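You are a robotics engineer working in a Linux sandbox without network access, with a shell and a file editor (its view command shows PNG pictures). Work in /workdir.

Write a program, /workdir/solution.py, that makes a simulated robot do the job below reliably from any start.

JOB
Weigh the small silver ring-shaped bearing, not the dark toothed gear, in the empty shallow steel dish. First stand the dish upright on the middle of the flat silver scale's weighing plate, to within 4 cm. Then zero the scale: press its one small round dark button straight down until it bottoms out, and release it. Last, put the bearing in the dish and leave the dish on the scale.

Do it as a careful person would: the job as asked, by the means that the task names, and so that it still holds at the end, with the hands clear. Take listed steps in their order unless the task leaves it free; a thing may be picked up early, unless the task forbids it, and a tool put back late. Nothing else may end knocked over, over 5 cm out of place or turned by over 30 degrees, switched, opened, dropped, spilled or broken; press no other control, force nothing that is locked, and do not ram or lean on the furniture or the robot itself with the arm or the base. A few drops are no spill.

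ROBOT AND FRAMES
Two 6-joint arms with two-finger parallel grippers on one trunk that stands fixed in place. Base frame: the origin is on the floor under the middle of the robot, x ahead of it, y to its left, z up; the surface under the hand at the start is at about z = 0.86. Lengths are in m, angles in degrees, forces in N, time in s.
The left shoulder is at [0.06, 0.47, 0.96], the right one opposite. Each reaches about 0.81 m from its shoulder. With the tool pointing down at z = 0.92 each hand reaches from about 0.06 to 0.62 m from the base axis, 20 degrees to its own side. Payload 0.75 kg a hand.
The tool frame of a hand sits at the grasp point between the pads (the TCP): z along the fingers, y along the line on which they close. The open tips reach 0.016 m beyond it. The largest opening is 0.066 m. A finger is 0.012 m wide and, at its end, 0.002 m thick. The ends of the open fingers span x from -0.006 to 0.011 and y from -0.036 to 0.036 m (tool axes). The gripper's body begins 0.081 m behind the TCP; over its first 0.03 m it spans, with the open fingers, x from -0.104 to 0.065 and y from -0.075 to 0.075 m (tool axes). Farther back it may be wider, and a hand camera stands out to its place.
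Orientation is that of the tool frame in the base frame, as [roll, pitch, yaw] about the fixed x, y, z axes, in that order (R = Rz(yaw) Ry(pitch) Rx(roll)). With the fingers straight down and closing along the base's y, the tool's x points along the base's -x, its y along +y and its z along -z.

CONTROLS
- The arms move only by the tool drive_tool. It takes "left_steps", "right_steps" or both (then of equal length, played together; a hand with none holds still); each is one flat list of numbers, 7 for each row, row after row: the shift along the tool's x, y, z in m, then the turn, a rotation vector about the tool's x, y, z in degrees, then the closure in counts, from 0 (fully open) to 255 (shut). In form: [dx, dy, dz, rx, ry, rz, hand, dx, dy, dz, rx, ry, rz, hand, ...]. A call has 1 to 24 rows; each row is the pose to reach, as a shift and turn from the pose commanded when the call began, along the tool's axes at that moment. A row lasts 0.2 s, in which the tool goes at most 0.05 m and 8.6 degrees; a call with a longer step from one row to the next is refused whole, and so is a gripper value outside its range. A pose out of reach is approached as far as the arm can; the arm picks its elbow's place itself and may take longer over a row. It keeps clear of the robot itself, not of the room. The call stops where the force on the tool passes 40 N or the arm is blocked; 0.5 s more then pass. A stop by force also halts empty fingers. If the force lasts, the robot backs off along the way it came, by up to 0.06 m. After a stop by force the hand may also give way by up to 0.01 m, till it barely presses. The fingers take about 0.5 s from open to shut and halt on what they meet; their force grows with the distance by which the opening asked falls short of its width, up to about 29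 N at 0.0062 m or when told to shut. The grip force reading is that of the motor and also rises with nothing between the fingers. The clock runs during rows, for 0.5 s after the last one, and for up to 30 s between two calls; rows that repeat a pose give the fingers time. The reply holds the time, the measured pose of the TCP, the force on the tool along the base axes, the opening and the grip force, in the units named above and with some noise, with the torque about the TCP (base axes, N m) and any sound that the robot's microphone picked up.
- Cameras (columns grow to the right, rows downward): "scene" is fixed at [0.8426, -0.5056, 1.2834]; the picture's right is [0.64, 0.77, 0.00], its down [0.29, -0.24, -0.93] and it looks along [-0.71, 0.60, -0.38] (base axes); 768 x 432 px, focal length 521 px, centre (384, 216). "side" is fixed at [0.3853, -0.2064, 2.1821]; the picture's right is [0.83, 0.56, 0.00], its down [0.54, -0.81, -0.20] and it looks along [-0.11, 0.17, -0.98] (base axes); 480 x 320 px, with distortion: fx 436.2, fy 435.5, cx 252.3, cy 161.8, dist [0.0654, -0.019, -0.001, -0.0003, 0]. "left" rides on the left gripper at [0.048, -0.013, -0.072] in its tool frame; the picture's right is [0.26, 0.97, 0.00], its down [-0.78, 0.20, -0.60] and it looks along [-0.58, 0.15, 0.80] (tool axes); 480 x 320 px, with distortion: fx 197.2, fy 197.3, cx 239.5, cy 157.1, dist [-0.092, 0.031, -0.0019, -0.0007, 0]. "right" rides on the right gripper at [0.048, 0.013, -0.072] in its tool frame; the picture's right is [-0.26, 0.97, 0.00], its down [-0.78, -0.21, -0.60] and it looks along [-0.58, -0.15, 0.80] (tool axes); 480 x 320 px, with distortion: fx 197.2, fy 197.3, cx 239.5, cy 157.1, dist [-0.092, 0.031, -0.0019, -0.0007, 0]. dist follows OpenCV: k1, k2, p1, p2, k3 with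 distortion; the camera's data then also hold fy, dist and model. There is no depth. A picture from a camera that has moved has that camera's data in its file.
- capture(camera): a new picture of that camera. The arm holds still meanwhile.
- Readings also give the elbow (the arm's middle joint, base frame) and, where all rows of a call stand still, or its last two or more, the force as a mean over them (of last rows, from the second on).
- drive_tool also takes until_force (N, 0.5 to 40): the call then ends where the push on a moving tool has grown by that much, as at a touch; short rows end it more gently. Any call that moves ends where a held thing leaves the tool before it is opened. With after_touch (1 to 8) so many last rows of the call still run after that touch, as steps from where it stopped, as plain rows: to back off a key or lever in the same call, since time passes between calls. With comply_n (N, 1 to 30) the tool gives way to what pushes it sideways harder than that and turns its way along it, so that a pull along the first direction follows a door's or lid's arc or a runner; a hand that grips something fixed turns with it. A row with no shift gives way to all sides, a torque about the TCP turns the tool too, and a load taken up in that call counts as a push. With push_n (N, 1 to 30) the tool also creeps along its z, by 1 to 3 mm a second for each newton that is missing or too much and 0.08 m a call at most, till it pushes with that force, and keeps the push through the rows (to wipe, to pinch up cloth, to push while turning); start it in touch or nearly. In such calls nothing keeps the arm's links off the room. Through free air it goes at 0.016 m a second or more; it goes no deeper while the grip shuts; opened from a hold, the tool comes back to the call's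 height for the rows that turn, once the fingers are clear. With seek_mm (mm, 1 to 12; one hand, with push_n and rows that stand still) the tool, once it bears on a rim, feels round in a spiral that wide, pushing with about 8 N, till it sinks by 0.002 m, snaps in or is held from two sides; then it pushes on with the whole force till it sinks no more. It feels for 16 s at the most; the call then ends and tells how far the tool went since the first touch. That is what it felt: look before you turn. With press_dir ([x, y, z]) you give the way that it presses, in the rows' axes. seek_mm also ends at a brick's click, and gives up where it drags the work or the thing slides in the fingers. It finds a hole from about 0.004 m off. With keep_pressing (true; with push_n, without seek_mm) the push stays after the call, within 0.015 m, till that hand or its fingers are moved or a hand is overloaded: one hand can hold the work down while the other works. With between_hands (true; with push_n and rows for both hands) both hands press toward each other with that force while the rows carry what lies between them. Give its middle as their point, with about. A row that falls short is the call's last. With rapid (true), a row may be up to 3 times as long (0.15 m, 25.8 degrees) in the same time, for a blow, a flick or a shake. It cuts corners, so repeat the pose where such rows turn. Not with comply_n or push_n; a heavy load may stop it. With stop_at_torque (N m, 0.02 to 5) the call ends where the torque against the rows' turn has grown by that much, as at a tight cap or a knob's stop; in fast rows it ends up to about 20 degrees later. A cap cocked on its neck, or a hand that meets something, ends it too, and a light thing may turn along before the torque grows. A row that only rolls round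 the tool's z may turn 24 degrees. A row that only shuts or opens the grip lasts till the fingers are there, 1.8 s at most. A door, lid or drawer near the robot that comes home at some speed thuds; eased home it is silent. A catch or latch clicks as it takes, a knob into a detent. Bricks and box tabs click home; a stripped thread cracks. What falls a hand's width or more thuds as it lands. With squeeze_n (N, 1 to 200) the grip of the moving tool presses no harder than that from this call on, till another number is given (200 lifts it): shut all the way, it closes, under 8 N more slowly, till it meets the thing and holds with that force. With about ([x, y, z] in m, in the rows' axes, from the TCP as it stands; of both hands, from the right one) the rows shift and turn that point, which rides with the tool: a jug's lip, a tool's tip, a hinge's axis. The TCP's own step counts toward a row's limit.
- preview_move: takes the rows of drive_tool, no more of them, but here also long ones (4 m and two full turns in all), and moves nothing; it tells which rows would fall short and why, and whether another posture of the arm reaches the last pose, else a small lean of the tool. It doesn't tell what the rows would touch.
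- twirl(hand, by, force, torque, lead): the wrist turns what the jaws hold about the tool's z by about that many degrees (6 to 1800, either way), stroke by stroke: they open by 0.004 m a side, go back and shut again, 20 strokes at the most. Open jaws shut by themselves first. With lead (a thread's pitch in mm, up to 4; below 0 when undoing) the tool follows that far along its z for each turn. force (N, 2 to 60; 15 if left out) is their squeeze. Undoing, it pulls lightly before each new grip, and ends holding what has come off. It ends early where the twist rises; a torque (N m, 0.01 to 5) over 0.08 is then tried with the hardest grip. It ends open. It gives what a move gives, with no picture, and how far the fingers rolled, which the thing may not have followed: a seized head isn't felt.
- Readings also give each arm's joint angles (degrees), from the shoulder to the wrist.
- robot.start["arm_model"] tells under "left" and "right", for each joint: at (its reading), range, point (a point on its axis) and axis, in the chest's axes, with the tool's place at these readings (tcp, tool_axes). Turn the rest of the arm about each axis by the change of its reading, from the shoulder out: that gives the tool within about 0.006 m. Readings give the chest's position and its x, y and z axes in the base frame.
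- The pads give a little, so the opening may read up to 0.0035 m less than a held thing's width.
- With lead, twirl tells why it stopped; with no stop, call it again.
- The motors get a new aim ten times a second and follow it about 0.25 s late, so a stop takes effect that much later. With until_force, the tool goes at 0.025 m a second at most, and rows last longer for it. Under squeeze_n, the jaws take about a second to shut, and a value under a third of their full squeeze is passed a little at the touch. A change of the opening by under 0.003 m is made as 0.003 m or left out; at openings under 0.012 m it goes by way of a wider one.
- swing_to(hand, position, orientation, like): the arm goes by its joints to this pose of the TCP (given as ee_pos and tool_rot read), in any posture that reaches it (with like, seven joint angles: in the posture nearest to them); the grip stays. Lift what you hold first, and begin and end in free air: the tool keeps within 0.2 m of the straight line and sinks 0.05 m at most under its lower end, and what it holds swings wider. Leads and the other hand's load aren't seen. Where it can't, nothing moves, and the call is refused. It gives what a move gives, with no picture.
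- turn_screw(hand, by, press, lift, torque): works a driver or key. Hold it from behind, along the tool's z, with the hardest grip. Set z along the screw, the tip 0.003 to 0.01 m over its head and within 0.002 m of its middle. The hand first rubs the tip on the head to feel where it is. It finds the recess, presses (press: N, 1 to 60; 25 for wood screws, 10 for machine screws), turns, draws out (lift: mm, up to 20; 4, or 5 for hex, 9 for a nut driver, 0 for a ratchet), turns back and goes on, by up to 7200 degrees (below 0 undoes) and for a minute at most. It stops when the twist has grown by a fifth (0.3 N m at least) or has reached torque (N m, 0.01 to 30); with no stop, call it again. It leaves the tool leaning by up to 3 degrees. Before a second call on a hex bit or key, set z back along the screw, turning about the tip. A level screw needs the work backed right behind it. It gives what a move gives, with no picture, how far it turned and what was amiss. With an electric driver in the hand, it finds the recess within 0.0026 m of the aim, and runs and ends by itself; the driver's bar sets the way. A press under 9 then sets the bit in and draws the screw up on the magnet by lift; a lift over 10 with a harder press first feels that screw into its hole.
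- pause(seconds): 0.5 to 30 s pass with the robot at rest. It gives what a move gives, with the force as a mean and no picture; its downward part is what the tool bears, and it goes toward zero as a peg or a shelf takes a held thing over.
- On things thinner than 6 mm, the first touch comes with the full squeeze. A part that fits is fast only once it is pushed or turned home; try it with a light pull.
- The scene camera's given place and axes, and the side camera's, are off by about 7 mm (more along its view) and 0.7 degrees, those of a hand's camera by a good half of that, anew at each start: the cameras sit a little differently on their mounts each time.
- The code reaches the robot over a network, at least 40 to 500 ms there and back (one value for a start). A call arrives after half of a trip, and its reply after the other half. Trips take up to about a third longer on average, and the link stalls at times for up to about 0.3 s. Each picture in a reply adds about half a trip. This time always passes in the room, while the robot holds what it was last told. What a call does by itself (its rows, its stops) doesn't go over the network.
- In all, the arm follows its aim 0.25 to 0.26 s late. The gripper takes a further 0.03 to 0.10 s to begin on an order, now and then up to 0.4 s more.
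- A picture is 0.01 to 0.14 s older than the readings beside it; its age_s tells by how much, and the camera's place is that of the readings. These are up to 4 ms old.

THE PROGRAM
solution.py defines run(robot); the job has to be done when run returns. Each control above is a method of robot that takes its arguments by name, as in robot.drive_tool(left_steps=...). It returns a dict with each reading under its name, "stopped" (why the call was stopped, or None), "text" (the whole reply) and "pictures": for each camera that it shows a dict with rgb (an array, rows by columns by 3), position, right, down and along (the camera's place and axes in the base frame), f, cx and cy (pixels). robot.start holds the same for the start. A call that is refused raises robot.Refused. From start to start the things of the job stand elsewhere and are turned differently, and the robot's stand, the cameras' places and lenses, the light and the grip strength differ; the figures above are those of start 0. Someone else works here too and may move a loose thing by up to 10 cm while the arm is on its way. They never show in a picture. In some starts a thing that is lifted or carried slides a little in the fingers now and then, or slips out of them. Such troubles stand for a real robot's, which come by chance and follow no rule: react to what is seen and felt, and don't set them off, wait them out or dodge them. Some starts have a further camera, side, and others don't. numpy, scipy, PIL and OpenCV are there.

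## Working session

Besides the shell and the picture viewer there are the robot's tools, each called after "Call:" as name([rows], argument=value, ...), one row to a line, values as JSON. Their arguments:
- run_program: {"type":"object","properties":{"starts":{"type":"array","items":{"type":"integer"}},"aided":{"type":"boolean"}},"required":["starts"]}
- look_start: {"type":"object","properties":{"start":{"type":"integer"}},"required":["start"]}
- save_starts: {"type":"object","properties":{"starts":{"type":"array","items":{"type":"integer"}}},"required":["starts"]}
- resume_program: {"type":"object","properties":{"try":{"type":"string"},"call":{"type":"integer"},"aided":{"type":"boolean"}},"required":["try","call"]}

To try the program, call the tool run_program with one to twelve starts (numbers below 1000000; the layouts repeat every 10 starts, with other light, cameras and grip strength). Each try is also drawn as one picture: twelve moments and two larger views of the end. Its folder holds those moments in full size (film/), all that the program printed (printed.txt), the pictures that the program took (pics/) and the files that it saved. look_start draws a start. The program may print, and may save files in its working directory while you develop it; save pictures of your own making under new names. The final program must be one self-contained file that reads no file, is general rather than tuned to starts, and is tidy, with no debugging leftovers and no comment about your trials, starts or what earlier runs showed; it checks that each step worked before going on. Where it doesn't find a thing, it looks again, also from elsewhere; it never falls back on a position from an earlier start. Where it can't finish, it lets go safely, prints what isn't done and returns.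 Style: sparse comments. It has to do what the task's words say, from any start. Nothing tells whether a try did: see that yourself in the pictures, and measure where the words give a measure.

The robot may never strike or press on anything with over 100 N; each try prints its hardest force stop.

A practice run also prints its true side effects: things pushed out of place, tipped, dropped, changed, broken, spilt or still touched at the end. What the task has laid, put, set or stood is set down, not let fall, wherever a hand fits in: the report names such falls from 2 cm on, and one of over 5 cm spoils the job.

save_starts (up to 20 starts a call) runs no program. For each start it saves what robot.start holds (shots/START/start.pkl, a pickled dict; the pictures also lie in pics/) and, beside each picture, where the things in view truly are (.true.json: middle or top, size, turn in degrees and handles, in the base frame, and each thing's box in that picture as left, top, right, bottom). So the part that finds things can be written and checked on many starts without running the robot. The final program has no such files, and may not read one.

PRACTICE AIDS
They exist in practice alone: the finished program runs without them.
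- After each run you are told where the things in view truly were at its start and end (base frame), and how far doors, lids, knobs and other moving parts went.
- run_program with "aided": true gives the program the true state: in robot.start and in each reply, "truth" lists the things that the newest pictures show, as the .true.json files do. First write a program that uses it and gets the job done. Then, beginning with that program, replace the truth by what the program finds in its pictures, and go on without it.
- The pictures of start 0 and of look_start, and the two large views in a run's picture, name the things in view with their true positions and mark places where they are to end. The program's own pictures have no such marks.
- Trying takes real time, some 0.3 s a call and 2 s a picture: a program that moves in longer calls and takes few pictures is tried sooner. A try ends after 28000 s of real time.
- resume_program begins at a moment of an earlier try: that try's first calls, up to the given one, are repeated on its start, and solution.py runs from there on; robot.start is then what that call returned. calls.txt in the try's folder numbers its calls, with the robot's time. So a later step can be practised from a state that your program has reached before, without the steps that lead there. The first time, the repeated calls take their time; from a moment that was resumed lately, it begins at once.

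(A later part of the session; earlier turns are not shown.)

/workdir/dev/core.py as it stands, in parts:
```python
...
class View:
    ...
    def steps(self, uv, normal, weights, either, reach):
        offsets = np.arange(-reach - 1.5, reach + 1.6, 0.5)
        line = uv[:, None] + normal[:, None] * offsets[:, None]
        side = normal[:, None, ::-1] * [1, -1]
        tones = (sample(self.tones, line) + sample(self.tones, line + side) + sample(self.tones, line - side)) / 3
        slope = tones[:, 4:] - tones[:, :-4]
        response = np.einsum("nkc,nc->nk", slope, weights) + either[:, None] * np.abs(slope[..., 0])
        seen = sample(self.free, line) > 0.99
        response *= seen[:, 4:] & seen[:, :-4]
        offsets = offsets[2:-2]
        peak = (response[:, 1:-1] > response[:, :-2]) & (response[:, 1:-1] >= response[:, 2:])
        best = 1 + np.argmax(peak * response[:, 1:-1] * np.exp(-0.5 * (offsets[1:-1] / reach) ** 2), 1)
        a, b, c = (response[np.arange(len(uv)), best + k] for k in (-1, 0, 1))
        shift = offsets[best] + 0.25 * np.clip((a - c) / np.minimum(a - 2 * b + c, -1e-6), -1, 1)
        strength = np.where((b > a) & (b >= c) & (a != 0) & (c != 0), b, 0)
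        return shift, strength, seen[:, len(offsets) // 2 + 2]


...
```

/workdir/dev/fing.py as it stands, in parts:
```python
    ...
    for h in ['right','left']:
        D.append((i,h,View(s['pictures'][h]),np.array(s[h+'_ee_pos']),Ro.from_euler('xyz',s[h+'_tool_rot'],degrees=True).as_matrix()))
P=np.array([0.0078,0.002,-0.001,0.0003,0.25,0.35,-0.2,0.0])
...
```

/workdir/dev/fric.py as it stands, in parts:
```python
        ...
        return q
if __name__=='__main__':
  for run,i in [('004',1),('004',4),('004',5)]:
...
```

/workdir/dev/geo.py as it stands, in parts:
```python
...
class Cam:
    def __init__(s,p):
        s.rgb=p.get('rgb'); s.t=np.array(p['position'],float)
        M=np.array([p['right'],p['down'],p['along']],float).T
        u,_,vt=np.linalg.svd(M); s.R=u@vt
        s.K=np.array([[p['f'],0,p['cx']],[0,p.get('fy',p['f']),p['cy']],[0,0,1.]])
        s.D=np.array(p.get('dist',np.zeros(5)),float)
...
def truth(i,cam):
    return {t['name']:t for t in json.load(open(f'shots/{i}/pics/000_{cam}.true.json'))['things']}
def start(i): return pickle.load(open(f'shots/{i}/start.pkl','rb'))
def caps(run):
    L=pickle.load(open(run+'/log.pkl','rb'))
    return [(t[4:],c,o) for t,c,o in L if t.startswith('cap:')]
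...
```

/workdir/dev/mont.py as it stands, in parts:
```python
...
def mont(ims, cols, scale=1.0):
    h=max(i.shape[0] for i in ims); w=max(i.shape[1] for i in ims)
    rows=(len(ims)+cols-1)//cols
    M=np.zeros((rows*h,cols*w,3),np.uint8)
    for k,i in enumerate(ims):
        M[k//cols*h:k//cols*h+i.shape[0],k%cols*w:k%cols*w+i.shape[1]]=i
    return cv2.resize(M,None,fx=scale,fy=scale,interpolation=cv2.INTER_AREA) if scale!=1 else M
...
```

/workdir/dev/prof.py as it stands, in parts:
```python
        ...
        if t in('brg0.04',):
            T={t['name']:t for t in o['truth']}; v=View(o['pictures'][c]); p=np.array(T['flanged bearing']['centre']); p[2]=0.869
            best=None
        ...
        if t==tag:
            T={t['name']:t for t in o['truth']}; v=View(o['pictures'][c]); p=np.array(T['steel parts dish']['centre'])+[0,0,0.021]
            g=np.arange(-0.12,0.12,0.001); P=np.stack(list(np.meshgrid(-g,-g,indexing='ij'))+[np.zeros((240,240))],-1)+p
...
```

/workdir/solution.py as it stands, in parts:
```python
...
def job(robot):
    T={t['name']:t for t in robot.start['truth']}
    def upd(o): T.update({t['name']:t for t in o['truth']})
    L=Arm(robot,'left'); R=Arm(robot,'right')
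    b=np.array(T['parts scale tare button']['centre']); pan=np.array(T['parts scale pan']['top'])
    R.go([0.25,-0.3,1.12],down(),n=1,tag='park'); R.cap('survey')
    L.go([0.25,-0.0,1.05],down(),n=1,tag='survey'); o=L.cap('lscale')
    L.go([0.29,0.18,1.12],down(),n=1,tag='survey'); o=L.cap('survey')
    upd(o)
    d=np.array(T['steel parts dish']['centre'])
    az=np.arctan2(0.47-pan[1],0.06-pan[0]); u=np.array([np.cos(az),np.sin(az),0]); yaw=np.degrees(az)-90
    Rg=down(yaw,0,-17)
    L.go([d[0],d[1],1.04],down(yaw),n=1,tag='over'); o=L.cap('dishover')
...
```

View /workdir/dev/v.png

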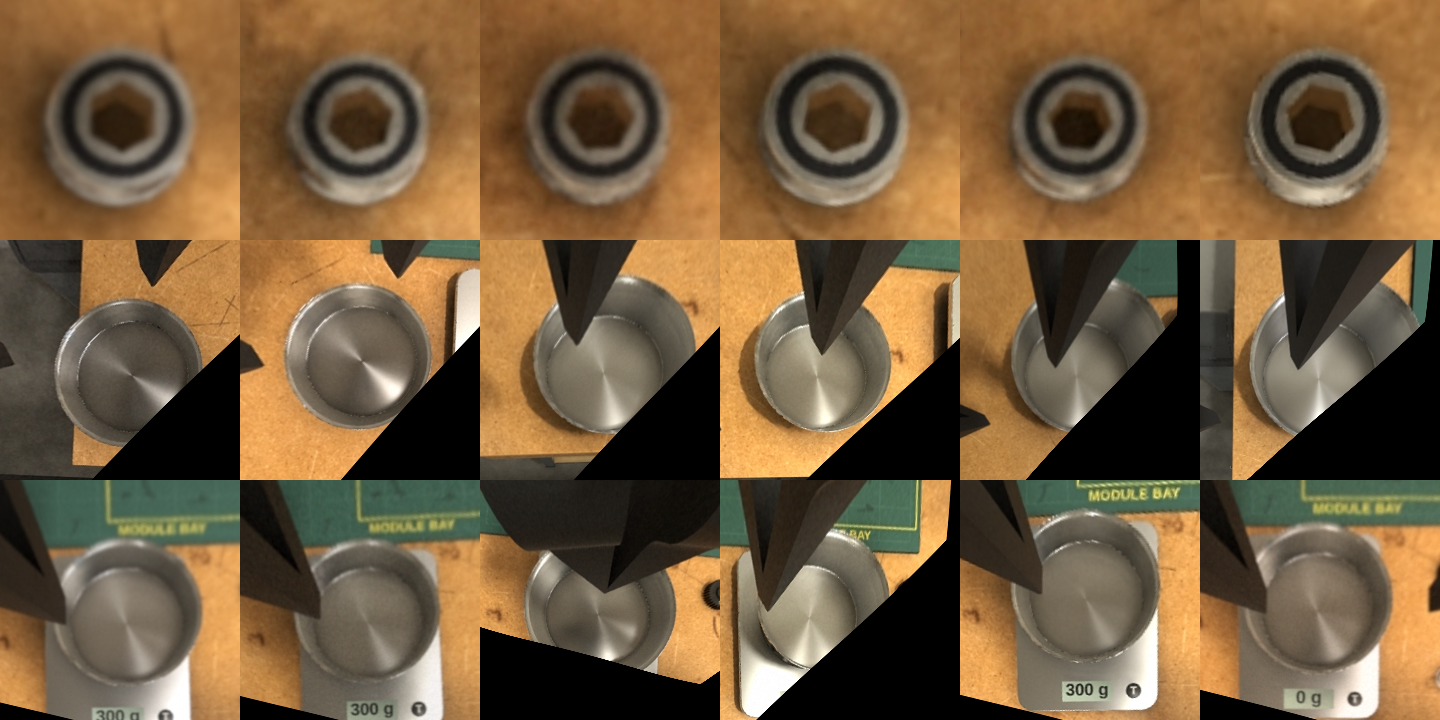

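```bash
cd /workdir && cat > dev/vision.py <<'E'
import itertools
from dataclasses import dataclass

import cv2
import numpy as np
from scipy.spatial.transform import Rotation

BENCH_Z = 0.86
BENCH_MIDDLE, BENCH_HALF = np.array([0.42, 0.0]), np.array([0.26, 0.56])

# The scale's frame: origin on its top face under the button, x toward the plate, y toward the display.
SCALE_HEIGHT = 0.018
SCALE_BOX = np.array([[-0.024, -0.030], [0.196, 0.140]])
SCALE_CORNER = 0.019
PLATE = np.array([0.104, 0.055, 0.0])
DISPLAY, DISPLAY_HALF = np.array([0.0, 0.055, 0.0]), np.array([0.012, 0.030, 0.0])
BUTTON_RADIUS, BUTTON_HEIGHT = 0.009, 0.003

DISH_RADIUS, DISH_HEIGHT, DISH_FLOOR = 0.074, 0.042, 0.013
BEARING_HEIGHT, BEARING_WIDTH, SEAL = 0.009, 0.028, (0.0090, 0.0118)

OPEN = 0.066
TIP = np.array([0.0033, 0.0, 0.016])
UP = np.array([0.0, 0.0, 1.0])
LIGHT, WARM, GREEN = np.eye(3)


def turn(vector):
    return Rotation.from_rotvec(vector).as_matrix()


def unit(vector):
    return vector / (np.linalg.norm(vector, axis=-1, keepdims=True) + 1e-12)


def flat(vector):
    return vector * [1, 1, 0]


def apart(a, b):
    return np.linalg.norm((a - b)[..., :2], axis=-1)


def sample(image, uv):
    places = np.asarray(uv, np.float32).reshape(-1, 2)
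    count = len(places)
    places = np.vstack([places, np.zeros((-count % 1000, 2), np.float32)]).reshape(-1, 1000, 2)
    values = cv2.remap(image, places, None, cv2.INTER_LINEAR)
    return values.reshape((-1,) + image.shape[2:])[:count].reshape(np.shape(uv)[:-1] + image.shape[2:])


def grid(centre, half, step):
    x, y = (np.arange(-int(h / step), int(h / step) + 1) * step for h in np.broadcast_to(half, 2))
    return np.stack(np.meshgrid(x, y, [0.0], indexing="ij"), -1)[:, :, 0] + centre


def arc(centre, radius, count, start=0, end=360):
    angles = np.radians(np.linspace(start, end, count + 1))
    return np.array(centre) + radius * np.c_[np.cos(angles), np.sin(angles), 0 * angles]


def path(corners, step):
    legs = [np.linspace(a, b, int(np.linalg.norm(b - a) / step) + 2)[:-1] for a, b in zip(corners, corners[1:])]
    return np.vstack(legs + [corners[-1:]])


class View:
    """A picture, its camera, and the pixels that the fingers leave free."""

    def __init__(self, picture):
        self.pos = np.array(picture["position"], float)
        self.rot = Rotation.from_matrix(np.array([picture[k] for k in ("right", "down", "along")]).T).as_matrix()
        self.focal = np.array([picture["f"], picture.get("fy", picture["f"])])
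        self.centre = np.array([picture["cx"], picture["cy"]])
        self.dist = np.array(picture.get("dist", np.zeros(5)), float)
        r, g, b = cv2.split(np.asarray(picture["rgb"], np.float32))
        self.tones = cv2.GaussianBlur(cv2.merge([(r + g + b) / 3, r - b, g - (r + b) / 2]), (0, 0), 0.6)
        self.free = np.zeros(r.shape, np.float32)
        self.free[2:-2, 2:-2] = 1

    def project(self, points):
        q = (points - self.pos) @ self.rot
        x, y = np.moveaxis(np.clip(q[..., :2] / np.maximum(q[..., 2:], 1e-6), -4, 4), -1, 0)
        k1, k2, p1, p2, k3 = self.dist
        s = np.minimum(x * x + y * y, 3.0)
        gain = 1 + s * (k1 + s * (k2 + s * k3))
        u = x * gain + 2 * p1 * x * y + p2 * (s + 2 * x * x)
        v = y * gain + 2 * p2 * x * y + p1 * (s + 2 * y * y)
        return np.stack([u, v], -1) * self.focal + self.centre

    def at(self, points):
        uv = self.project(points)
        return sample(self.tones, uv), sample(self.free, uv) > 0.99

    def edges(self, uv, normal, weights, either, reach):
        """The strongest step of the expected kind along each normal: its offset, its strength, and if it is in view."""
        offsets = np.arange(-reach - 1.5, reach + 1.6, 0.5)
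        line = uv[:, None] + normal[:, None] * offsets[:, None]
        side = normal[:, None, ::-1] * [1, -1]
        tones = sum(sample(self.tones, line + k * side) for k in (-1, 0, 1)) / 3
        slope = tones[:, 4:] - tones[:, :-4]
        response = np.einsum("nkc,nc->nk", slope, weights) + either[:, None] * np.abs(slope[..., 0])
        seen = sample(self.free, line) > 0.99
        seen = seen[:, 4:] & seen[:, :-4]
        response[~seen] = np.inf
        peaks = (response[:, 1:-1] > response[:, :-2]) & (response[:, 1:-1] >= response[:, 2:]) & seen[:, 1:-1]
        response[~seen] = 0
        strengths, offsets = peaks * response[:, 1:-1], offsets[3:-3]
        best = np.argmax(strengths * np.exp(-0.5 * (offsets / reach) ** 2), 1)
        rows = np.arange(len(uv))
        a, b, c = (response[rows, best + k] for k in range(3))
        shift = offsets[best] + 0.25 * np.clip((a - c) / np.minimum(a - 2 * b + c, -1e-6), -1, 1)
        return shift, strengths[rows, best], seen[:, seen.shape[1] // 2]


class Shape:
    """Curves of a thing, each as (points, the change of tones across it, weight of a light step of either sign)."""

    def __init__(self, *curves):
        parts = []
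        for index, (points, weights, either) in enumerate(curves):
            n = len(points) - 1
            parts.append((points[:-1], unit(np.gradient(points, axis=0))[:-1], np.tile(weights, (n, 1)),
                          np.full(n, float(either)), np.full(n, index)))
        self.points, self.tangents, self.weights, self.either, self.curve = map(np.concatenate, zip(*parts))


@dataclass
class Found:
    pos: np.ndarray
    rot: np.ndarray
    seen: np.ndarray
    matched: np.ndarray
    score: float = 0.0

    def place(self, local):
        return self.pos + local @ self.rot.T


def fit(view, shape, pos, rot, spread, reaches, faint=5.0):
    """The pose near (pos, rot) that lays the shape on the picture's edges; spread is its uncertainty in m and rad."""
    spread = np.array(spread, float)
    x = np.zeros(6)

    def pose(x):
        return pos + x[:3] * spread[:3], turn(x[3:] * spread[3:]) @ rot

    def pixels(x, points=shape.points):
        p, r = pose(x)
        return view.project(p + points @ r.T)

    for reach in reaches:
        uv = pixels(x)
        normal = unit(pixels(x, shape.points + 1e-4 * shape.tangents) - uv)[:, ::-1] * [-1, 1]
        shift, strength, seen = view.edges(uv, normal, shape.weights, shape.either, reach)
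        found = seen & (strength > faint)
        target = uv + normal * shift[:, None]
        weight = found * np.minimum(1, strength / (3 * faint)) / (0.6 * reach) ** 2
        for stage in (0.8, 0.5, 0.35, 0.35):
            uv = pixels(x)
            miss = np.sum((target - uv) * normal, 1)
            jac = np.stack([np.sum((pixels(x + 1e-3 * e) - uv) * normal, 1) * 1e3 for e in np.eye(6)], 1)
            w = weight / (1 + (miss / (stage * reach)) ** 2) ** 2
            x = x + np.linalg.solve(jac.T @ (jac * w[:, None]) + np.eye(6), jac.T @ (w * miss) - x)
    good = found & (np.abs(miss) < 0.6 * reach)
    count = np.bincount(shape.curve, seen)
    matched = np.bincount(shape.curve, good) / np.maximum(count, 1)
    result = Found(*pose(x), count / np.bincount(shape.curve), matched)
    result.dbg = dict(uv=uv, good=good, seen=seen, target=target, normal=normal, miss=miss, x=x, strength=strength)  #DEV
    return result


def finger_edges(width, side, length):
    outer = np.array([0.0081, side * (width / 2 + 0.0026), TIP[2]])
    inner = np.array([-0.0013, side * (width / 2 - 0.0003), TIP[2]])
    front, back = np.array([0.21, side * 0.41, -1]), np.array([-0.356, side * 0.097, -1])
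    return [np.linspace(outer + length * front, outer + 0.002 * front, 15),
            np.linspace([outer[0] - 0.001, *inner[1:]], inner + [0.001, 0, 0], 9),
            np.linspace(inner + 0.002 * back, inner + length * back, 15)]


def scale_shape():
    (x0, y0), (x1, y1) = SCALE_BOX + [[SCALE_CORNER], [-SCALE_CORNER]]
    corners = [arc([x, y, 0], SCALE_CORNER, 5, 90 * k, 90 * k + 90)
               for k, (x, y) in enumerate([(x1, y1), (x0, y1), (x0, y0), (x1, y0)])]
    outline = path(np.vstack(corners + [corners[0][:1]]), 0.006)
    display = DISPLAY + DISPLAY_HALF * np.array([[1, 1, 0], [-1, 1, 0], [-1, -1, 0], [1, -1, 0], [1, 1, 0]])
    return Shape((arc([0, 0, 0.002], BUTTON_RADIUS, 28), LIGHT, 0), (path(display, 0.003), -2.5 * GREEN, 0),
                 (outline, 0.6 * WARM, 0))


FINGERS = Shape(*[(edge[::side], LIGHT, 0) for side in (-1, 1) for edge in finger_edges(OPEN, side, 0.03)])
SCALE = scale_shape()
DISH = Shape((arc([0, 0, 0], DISH_RADIUS, 120), 0.7 * WARM, 0.5))
BEARING = Shape((arc([0, 0, 0], SEAL[0], 30), -LIGHT, 0), (arc([0, 0, 0], SEAL[1], 40), LIGHT, 0))


def correlate(image, kernel):
    return cv2.filter2D(image.astype(np.float32), -1, kernel.astype(np.float32), borderType=cv2.BORDER_CONSTANT)


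def ring_match(light, seen, step, radii, levels):
    """Normalised correlation of a top view with a round pattern that is given by its radial profile."""
    r = np.linalg.norm(grid(0, radii[-1], step), axis=-1)
    weight = ((r >= radii[0]) & (r <= radii[-1])).astype(float)
    weight /= weight.sum()
    pattern = np.interp(r, radii, levels)
    pattern -= np.sum(weight * pattern)
    variance = np.maximum(correlate(light * light, weight) - correlate(light, weight) ** 2, 0) + 25
    match = correlate(light, weight * pattern) / np.sqrt(variance * np.sum(weight * pattern ** 2))
    return match * (correlate(seen, weight) > 0.85)


def peaks(score, gap, least, count):
    tops = np.argwhere((score == cv2.dilate(score, np.ones((2 * gap + 1,) * 2, np.uint8))) & (score > least))
    return sorted(map(tuple, tops), key=lambda index: -score[index])[:count]


def best_of(candidates):
    return max(candidates, key=lambda found: found.score, default=None)


def find_scale(view, near, half):
    step = 0.00125
    points = grid([near[0], near[1], BENCH_Z + SCALE_HEIGHT], half, step)
    tones, seen = view.at(points)
    match = ring_match(tones[..., 0], seen, step, [0.004, 0.008, 0.010, 0.0145], [0, 0, 1, 1])
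    turns = turn(np.radians(np.arange(0, 360, 4))[:, None] * UP)
    window = grid(DISPLAY, [0.009, 0.024], 0.003).reshape(-1, 3)
    frame = np.vstack([np.linspace([x, 0.02, 0], [x, 0.09, 0], 15) for x in (-0.018, 0.019)]
                      + [np.linspace([-0.012, y, 0], [0.012, y, 0], 6) for y in (0.017, 0.098)])
    guesses = []
    for index in peaks(match, 6, 0.4, 25):
        (inside, visible), (around, _) = (view.at(points[index] + local @ turns.transpose(0, 2, 1))
                                          for local in (window, frame))
        green = inside[..., 2].mean(1) - np.percentile(around[..., 2], 70, axis=1)
        score = (green - 0.2 * np.abs(inside[..., 1].mean(1) - 15)) * visible.mean(1)
        guesses.append((score.max() * match[index], points[index], turns[score.argmax()]))
    candidates = []
    for _, pos, rot in sorted(guesses, key=lambda guess: -guess[0])[:3]:
        found = fit(view, SCALE, pos, rot, [0.01, 0.01, 0.015, 0.07, 0.07, 0.1], [9, 7, 5, 3, 2, 2])
        found.score = float(np.min(found.matched * np.minimum(1, found.seen / [0.7, 0.6, 0.2])))
        candidates.append(found)
    return best_of(found for found in candidates if found.score > 0.5)


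def find_dish(view, near, half, foot):
    step = 0.002
    points = grid([near[0], near[1], foot + DISH_HEIGHT], np.add(half, DISH_RADIUS), step)
    tones, seen = view.at(points)
    tones = cv2.GaussianBlur(tones, (0, 0), 1.0)
    seen = cv2.erode(seen.astype(np.uint8), np.ones((3, 3), np.uint8))
    slope = np.gradient(tones, axis=0) + 1j * np.gradient(tones, axis=1)
    warm = seen * slope[..., 1] / (np.abs(slope[..., 1]) + 5)
    light = seen * slope[..., 0] ** 2 / (np.abs(slope[..., 0]) ** 2 + 8)
    steel = seen * (tones[..., 1] < 0.3 * tones[..., 0] + 8) * (tones[..., 2] < 12) * (tones[..., 0] > 45)
    spokes = grid(0, 0.09, step) @ [1, 1j, 0]
    r, outward = np.abs(spokes), np.exp(1j * np.angle(spokes))
    disc = (r < 0.06) / np.sum(r < 0.06)
    inside = correlate(steel, disc) / np.maximum(correlate(seen, disc), 0.3)
    radii, scores = np.array([0.91, 0.955, 1, 1.045, 1.09]) * DISH_RADIUS, []
    for radius in radii:
        ring = np.exp(-0.5 * ((r - radius) / 0.0025) ** 2)
        ring /= ring.sum()
        edge = sum(correlate(field.real, ring * way.real) + correlate(field.imag, ring * way.imag)
                   for field, way in ((warm, outward), (light, outward ** 2)))
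        scores.append(edge / np.maximum(correlate(seen, ring), 0.6) * inside ** 2)
    score, size = np.max(scores, 0), np.argmax(scores, 0)
    candidates = []
    for index in peaks(score, 3, 0.15, 4):
        if np.all(np.abs(points[index][:2] - near[:2]) <= half):
            pos = view.pos + (points[index] - view.pos) * DISH_RADIUS / radii[size[index]]
            found = fit(view, DISH, pos, np.eye(3), [0.01, 0.01, 0.008, 0.06, 0.06, 1e-6], [7, 5, 3, 2.5])
            found.score = float(score[index] * found.matched[0] * min(1, found.seen[0] / 0.4))
            candidates.append(found)
    return best_of(found for found in candidates if found.score > 0.15)


def find_bearing(view, near, half, foot):
    step = 0.0008
    points = grid([near[0], near[1], foot + BEARING_HEIGHT], half, step)
    tones, seen = view.at(points)
    sizes, profile = (0.88, 1.0, 1.13), np.array([0.0068, 0.0082, 0.0104, 0.0126, 0.0140])
    matches = [ring_match(tones[..., 0], seen, step, profile * size, [1, 1, 0, 1, 1]) for size in sizes]
    match, size = np.max(matches, 0), np.argmax(matches, 0)
    candidates = []
    for index in peaks(match, 8, 0.25, 6):
        pos = view.pos + (points[index] - view.pos) / sizes[size[index]]
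        found = fit(view, BEARING, pos, np.eye(3), [0.01, 0.01, 0.02, 0.05, 0.05, 1e-6], [3, 2, 2], faint=2.0)
        inner, seal, outer = (view.at(found.place(arc([0, 0, 0], r, 36)))[0] for r in (0.0078, 0.0104, 0.0130))
        ringed = np.mean(np.minimum(inner[:, 0], outer[:, 0]) > 1.06 * seal[:, 0] + 1)
        grey = np.median(seal[:, 1]) < 0.5 * np.median(outer[:, 0]) and np.median(outer[:, 0]) > 60
        found.score = float(match[index] * ringed * found.matched.min() * grey)
        candidates.append(found)
    return best_of(found for found in candidates if found.score > 0.15)


def fit_fingers(view, pos, rot):
    """How far the camera truly sits from its given place on the hand, from the open fingertips' outline."""
    candidates = []
    for shift in itertools.product((-0.004, 0.0, 0.004), repeat=3):
        found = fit(view, FINGERS, pos + rot @ shift, rot, [0.004] * 3 + [1e-6] * 3, [6, 3, 2], faint=10.0)
        darkest = view.at(found.place(FINGERS.points * [0.7, 1.03, 1] + [0.001, 0, -0.002]))[0][:, 0]
        found.score = found.matched.mean() * np.mean(darkest < 75)
        candidates.append(found)
    best = best_of(candidates)
    return rot.T @ (pos - best.pos), best.score


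def hide_fingers(view, pos, rot, width):
    mask = np.zeros(view.free.shape, np.uint8)
    for side in (-1, 1):
        front, tip, back = finger_edges(width, side, 0.065)
        ends = np.vstack([front[-1] + 0.002 * unit(front[-1] - front[0]), tip[[0, -1]]])
        root = [[x, side * (width / 2 + y), z] for x, z in ((0.018, -0.03), (-0.022, -0.045)) for y in (0, 0.042)]
        for part in (np.vstack([front, ends, back]), np.vstack([root, front[0], back[-1]])):
            cv2.fillConvexPoly(mask, cv2.convexHull(view.project(pos + part @ rot.T).astype(np.int32)), 1)
    view.free[cv2.dilate(mask, np.ones((7, 7), np.uint8)) > 0] = 0
E
cat > dev/ev.py <<'E'
import sys,time; sys.path.insert(0,'dev')
from geo import start,Ro,np,cv2,caps,truth,pickle; from vision import *; from mont import mont
import functools
def tool(o,h): return np.array(o[h+'_ee_pos']),Ro.from_euler('xyz',o[h+'_tool_rot'],degrees=True).as_matrix()
@functools.cache
def mount(i,h):
    s=start(i); p,R=tool(s,h); v=View(s['pictures'][h]); d,sc=fit_fingers(v,p,R)
    return d,R.T@(v.pos-p),R.T@v.rot,sc
def handview(i,h,pic,w):
    d,mp,mr,sc=mount(i,h); v=View(pic); v.rgb=pic['rgb']; R=v.rot@mr.T; p=v.pos-R@mp; v.pos=v.pos+R@d; hide_fingers(v,p,R,w); v.tcp=p; v.tool=R
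    return v
def draw(v,fs,txt=''):
    im=v.rgb[:,:,::-1].copy(); im[v.free==0]=im[v.free==0]*0.6+[60,0,0]
    for f in fs:
        if f is None: continue
        for uv,g,s in zip(f.dbg['uv'],f.dbg['good'],f.dbg['seen']):
            if s: cv2.circle(im,tuple(int(round(x)) for x in uv),0,(0,255,0) if g else (0,0,255),-1)
    cv2.putText(im,txt,(5,im.shape[0]-8),0,0.5,(0,255,255),1); return im
if __name__=='__main__':
    for i in range(20):
        s=start(i); T={}
        for c in s['pictures']: T.update(truth(i,c))
        line='%2d m%.2f %.2f'%(i,mount(i,'right')[3],mount(i,'left')[3])
        for c in ['scene','side','right','left']:
            if c in('left','right'): v=handview(i,c,s['pictures'][c],0.066)
            else: v=View(s['pictures'][c])
            line+=' |'+c[:2]
            for fn,n,a in [(find_scale,'parts scale tare button',()),(find_dish,'steel parts dish',(BENCH_Z,)),(find_bearing,'flanged bearing',(BENCH_Z,))]:
                f=fn(v,BENCH_MIDDLE,BENCH_HALF,*a)
                line+='     --  ' if f is None else ' %.2f/%3.0f'%(f.score,1000*apart(f.pos,np.array(T[n]['centre'])))
        print(line)
E
time python3 dev/ev.py; python3 - <<'E'
import sys; sys.path.insert(0,'/workdir/dev')
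import os; os.chdir('/workdir')
from ev import *
c=caps('runs/004_start1'); print([k for k in c[0][2] if k!='arm'])
for t,h,o in c[:14]:
    if h=='scene': continue
    p,R=tool(o['arm'],h); v=View(o['pictures'][h]); print(t,h,(R.T@(v.pos-p)*1000).round(1),o['pictures'][h]['age_s'])
E
```

```text
 0 m0.86 0.98 |sc 0.91/  9 0.94/  4 0.93/  3 |si 0.69/ 10 0.85/ 12     --   |ri 0.99/  8     --       --   |le 0.90/  4 1.12/  8     --  
 1 m1.00 0.98 |sc 0.88/ 13 0.71/ 28 0.22/ 15 |si 0.64/  5 0.26/312     --   |ri 0.90/  8 0.22/341 0.65/  6 |le     --   1.18/ 14     --  
 2 m0.92 0.76 |sc 0.95/ 16 1.35/ 18 0.15/ 17 |si 0.97/ 10 0.40/ 26 0.24/ 16 |ri     --   0.31/324     --   |le     --   1.22/ 20     --  
 3 m1.00 1.00 |sc 0.84/ 12 1.18/ 11     --   |si 0.85/ 20 1.36/ 20     --   |ri 0.93/  7 0.22/207 0.61/  5 |le 0.66/ 24 1.21/  3     --  
 4 m1.00 0.99 |sc 0.97/  5 1.05/  9 0.20/ 15 |si 0.77/  7 1.45/  8     --   |ri 0.97/ 11 0.97/ 35 0.87/ 20 |le 0.92/ 21 1.34/ 20     --  
 5 m0.95 0.99 |sc 0.76/ 11 0.99/ 21 0.70/  9 |si 0.75/  1 0.95/  3     --   |ri     --   0.22/300 0.85/ 27 |le 0.64/ 44 1.44/ 22     --  
 6 m1.00 1.00 |sc 0.64/  2 1.04/ 10     --   |si 0.93/  2 0.89/  5     --   |ri 0.97/ 15 0.22/336 0.25/ 12 |le 0.94/  5 1.28/ 17     --  
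 7 m1.00 0.99 |sc 0.88/ 22 1.41/  8     --   |si 0.79/  5 0.72/ 20     --   |ri 0.98/  4 0.21/296 0.66/  7 |le     --   1.41/  5     --  
 8 m0.99 0.98 |sc     --   1.07/ 26     --   |si     --   0.46/ 10     --   |ri 0.97/  6 0.22/ 13 0.86/  6 |le     --   1.27/  7     --  
 9 m1.00 1.00 |sc 0.81/ 21 1.22/ 10 0.31/ 16 |si 0.95/  3 1.35/  2 0.30/  5 |ri 1.00/ 13 0.86/ 20 0.84/ 14 |le 0.74/ 13 0.96/ 13     --  
10 m0.99 0.99 |sc 0.86/  8 0.90/ 17 0.88/  4 |si 0.92/  5 1.40/  6     --   |ri 0.88/  4 0.20/316 0.25/ 13 |le 0.98/  6 1.28/  6     --  
11 m1.00 1.00 |sc 0.95/ 18 0.62/ 14 0.68/ 17 |si 0.73/ 11 1.08/ 11     --   |ri 0.97/  8 0.17/335 0.78/  7 |le     --   1.03/  8     --  
12 m1.00 0.98 |sc 0.84/  6 1.14/  8 0.37/ 19 |si 0.81/  3 0.91/  3     --   |ri 0.78/  9 0.23/335 0.91/  6 |le     --   1.20/ 19     --  
13 m1.00 0.96 |sc 0.70/ 21 0.92/ 12     --   |si 0.89/ 17 1.29/ 19 0.27/ 18 |ri 0.93/  8 0.30/214 0.71/  6 |le 0.64/ 25 1.24/  3     --  
14 m1.00 1.00 |sc 0.69/ 13 0.66/ 23 0.16/ 12 |si 0.93/  3 0.96/  2 0.46/  3 |ri 0.76/ 15 0.29/ 18 0.80/ 27 |le 0.80/ 23 1.25/ 21     --  
15 m0.99 1.00 |sc 0.98/  8 1.20/  8 0.36/  6 |si 0.67/ 17 0.83/ 16     --   |ri     --   0.18/302 0.88/ 28 |le 0.66/ 44 1.37/ 19 0.76/ 55
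16 m1.00 0.96 |sc 0.95/  8 0.86/ 19 0.86/  8 |si 0.81/  8 1.03/ 45 0.61/  5 |ri 1.00/ 12 0.21/324 0.80/ 13 |le     --   1.35/  5     --  
17 m1.00 0.96 |sc 0.71/ 20 0.96/ 19 0.46/ 23 |si 0.55/  8 1.40/  8     --   |ri 0.96/  2 0.19/293 0.20/  5 |le     --   1.31/  7     --  
18 m1.00 0.94 |sc 0.83/  9 0.80/ 11 0.71/ 14 |si     --   0.98/  8     --   |ri 0.97/  8     --   0.83/  9 |le 0.84/ 17 1.36/  6     --  
19 m1.00 0.99 |sc 0.95/ 27 0.98/ 35     --   |si 0.77/  7 1.33/  6     --   |ri 0.97/ 12 0.32/ 20 0.48/ 12 |le 0.96/ 15 0.98/ 13     --  
['stopped', 'text', 'taken', 'truth', 'pictures']
survey right [ 49.7  13.  -71.7] 0.041
lscale left [ 48.4 -12.6 -72.6] 0.023
survey left [ 48.5 -13.  -72.2] 0.032
dishover left [ 48.3 -12.8 -72.2] 0.017
dishpre1 left [ 48.5 -12.6 -72.1] 0.036
dishpre2 left [ 48.2 -12.9 -72.2] 0.044
dishin left [ 48.4 -12.5 -72.3] 0.046
dishlift left [ 48.2 -13.  -72.3] 0.02
dishcarry left [ 48.6 -12.8 -72.4] 0.046
dishout left [ 48.1 -12.6 -72.5] 0.018
both right [ 49.5  13.1 -72. ] 0.035
real	1m33.249s
user	1m25.436s
sys	0m3.779s
```

```bash
cd /workdir && cat > dev/ev2.py <<'E'
import sys; sys.path.insert(0,'dev')
from ev import *
def fmt(f,true,v,rot0=np.eye(3),yaw=True):
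    if f is None: return ' '*20+'--'+' '*19
    e=Ro.from_matrix(f.rot@rot0.T).as_rotvec(degrees=True); d=(f.pos-true)*1000
    return ' %.2f d(%4.0f%4.0f%4.0f) r(%5.1f%5.1f%5.1f)'%(f.score,*d,*e)
ims=[]
for run,i in [('004',1),('004',4),('004',5)]:
    print('== start',i)
    for t,h,o in caps(f'runs/{run}_start{i}'):
        if h=='scene' or t in('btnshut','btnpush','brglift','brgout','survey'): continue
        T={x['name']:x for x in o['truth']}; v=handview(i,h,o['pictures'][h],o['arm'][h+'_grip_width'])
        line='%-9s'%t; fs=[]
        if t in('lscale','both','final') or t.startswith('btn'):
            b=np.array(T['parts scale tare button']['centre'])-[0,0,0.001]; f=find_scale(v,b,0.1); fs.append(f); line+=' S'+fmt(f,b,v)
        if t.startswith('dish') or t in('both','final','btn0.12','brgcarry'):
            b=np.array(T['steel parts dish']['centre'])+[0,0,0.021]; f=find_dish(v,b,0.1,b[2]-0.042); fs.append(f); line+=' D'+fmt(f,b,v)
        if t.startswith('brg0') or t=='brgtouch':
            b=np.array(T['flanged bearing']['centre'])+[0,0,0.005]; f=find_bearing(v,b,0.1,0.86); fs.append(f); line+=' B'+fmt(f,b,v)
        print(line)
        if i==4: ims.append(draw(v,fs,t))
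cv2.imwrite('dev/v.png',mont(ims[:12],4))
E
python3 dev/ev2.py
```

```text
== start 1
lscale    S 0.74 d( -23   6   9) r(  1.4  4.1 -2.6)
dishover  D 1.10 d( -14  -7   2) r( -2.1  1.0 -0.0)
dishpre1  D 0.98 d( -10  -6   4) r( -2.5  2.1  0.0)
dishpre2  D 0.65 d(  -4  -5   2) r( -2.0  0.0  0.0)
dishin    D 0.15 d(  -4  -1  -4) r(  1.4  0.3  0.0)
dishlift  D                    --                   
dishcarry D                    --                   
dishout   D 0.34 d(   1  32 -16) r( -0.3 -0.7 -0.0)
both      S 0.62 d(  -3  -8  -2) r( -0.8  2.1  1.0) D 0.79 d(  -1  -8  -8) r(  1.4  0.7  0.0)
btn0.12   S 0.60 d(  -2  -7  -5) r( -0.6  0.7  0.4) D 0.56 d(  -1  -6 -11) r( -3.7  1.3 -0.0)
btn0.05   S 0.53 d(   1  -6  -4) r(  1.1  0.3  0.4)
btnafter  S 0.60 d(  -1  -6  -6) r( -0.2  0.4  0.3)
brg0.14   B 0.81 d(  -4  -1  -3) r( -0.0  0.2 -0.0)
brg0.08   B 0.79 d(  -3  -2  -2) r( -0.1  0.1 -0.0)
brg0.04   B 0.82 d(  -2  -2  -2) r(  0.0  1.1  0.0)
brgtouch  B 0.86 d(  -2  -2  -1) r( -0.0  1.2  0.0)
brgcarry  D 0.36 d(   5  -3   3) r(  1.0  0.2 -0.0)
final     S 0.58 d(  -3  -7  -2) r( -0.7  2.2  0.9) D 0.81 d(  -1  -8  -7) r(  2.0  0.4  0.0)
== start 4
lscale    S 0.73 d( -13 -10  17) r(  0.1 -1.3  0.8)
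dishover  D 1.39 d(  -5 -16   4) r( -1.6 -0.4 -0.0)
dishpre1  D 1.19 d(  -3  -9  10) r( -3.3  0.1  0.0)
dishpre2  D 0.73 d(  -0  -5   9) r( -3.4 -0.2  0.0)
dishin    D                    --                   
dishlift  D                    --                   
dishcarry D                    --                   
dishout   D 0.31 d( -13 -19 -18) r(  2.2  1.7 -0.0)
both      S 0.79 d( -11   6  -2) r(  1.8  2.5 -3.7) D 0.77 d(  -5  -3  -9) r( -0.3  3.4 -0.0)
btn0.12   S 0.76 d(  -6   2  -3) r(  2.3  2.0 -5.0) D 0.38 d(  -2 -12  -9) r( -0.2 -0.7  0.0)
btn0.05   S 0.66 d(  -3  -1  -3) r(  2.1  1.0 -5.5)
btnafter  S 0.74 d(  -5   1  -4) r(  2.2  1.7 -5.1)
brg0.14   B 0.91 d(  -7   6  -1) r(  0.1  0.1  0.0)
brg0.08   B 0.86 d(  -5   3  -0) r(  0.5  0.4 -0.0)
brg0.04   B 0.85 d(  -4   1   0) r(  0.9  0.7 -0.0)
brgtouch  B 0.86 d(  -3   0  -0) r(  1.1  0.7 -0.0)
brgcarry  D 0.80 d(  -3  -0   1) r(  1.9  1.1  0.0)
final     S 0.68 d( -11   6  -2) r(  1.9  2.4 -3.8) D 0.79 d(  -4  -4  -6) r(  2.7  1.8  0.0)
== start 5
lscale    S 0.61 d(  23  22   0) r(  4.1 -0.4  3.8)
dishover  D 1.46 d(  11  18   1) r(  2.3 -1.2 -0.0)
dishpre1  D 1.05 d(  -3  28   6) r( -2.5  4.7  0.0)
dishpre2  D 1.16 d(  -0   6  -8) r(  3.9 -0.9  0.0)
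dishin    D 0.27 d( -11   1  -9) r(  0.4 -1.5 -0.0)
dishlift  D                    --                   
dishcarry D                    --                   
dishout   D 0.57 d(   2  36  10) r( -1.0  1.5  0.0)
both      S 0.78 d(  16 -23  -4) r( -4.3 -1.9 -0.0) D 0.79 d(  15 -21  -3) r( -1.7 -1.4 -0.0)
btn0.12   S 0.68 d(  14 -18  -6) r( -4.0 -1.9  1.3) D 0.62 d(  18 -15 -13) r( -5.0 -2.7 -0.0)
btn0.05   S 0.66 d(  11 -12  -6) r( -3.7 -2.9  2.4)
btnafter  S 0.65 d(  13 -16  -6) r( -3.7 -3.5  2.4)
brg0.14   B 0.82 d(   6 -19  -0) r( -0.5 -0.0 -0.0)
brg0.08   B 0.90 d(   5 -13  -0) r( -1.2  0.1 -0.0)
brg0.04   B 0.89 d(   4 -10  -1) r( -1.8 -0.2 -0.0)
brgtouch  B 0.88 d(   4  -9  -2) r( -2.3 -0.3 -0.0)
brgcarry  D 0.55 d(  14 -13   0) r(  0.4  2.7 -0.0)
final     S 0.77 d(  15 -23  -3) r( -4.5 -1.7  0.5) D 0.85 d(  15 -22  -3) r( -1.2 -1.4  0.0)
```

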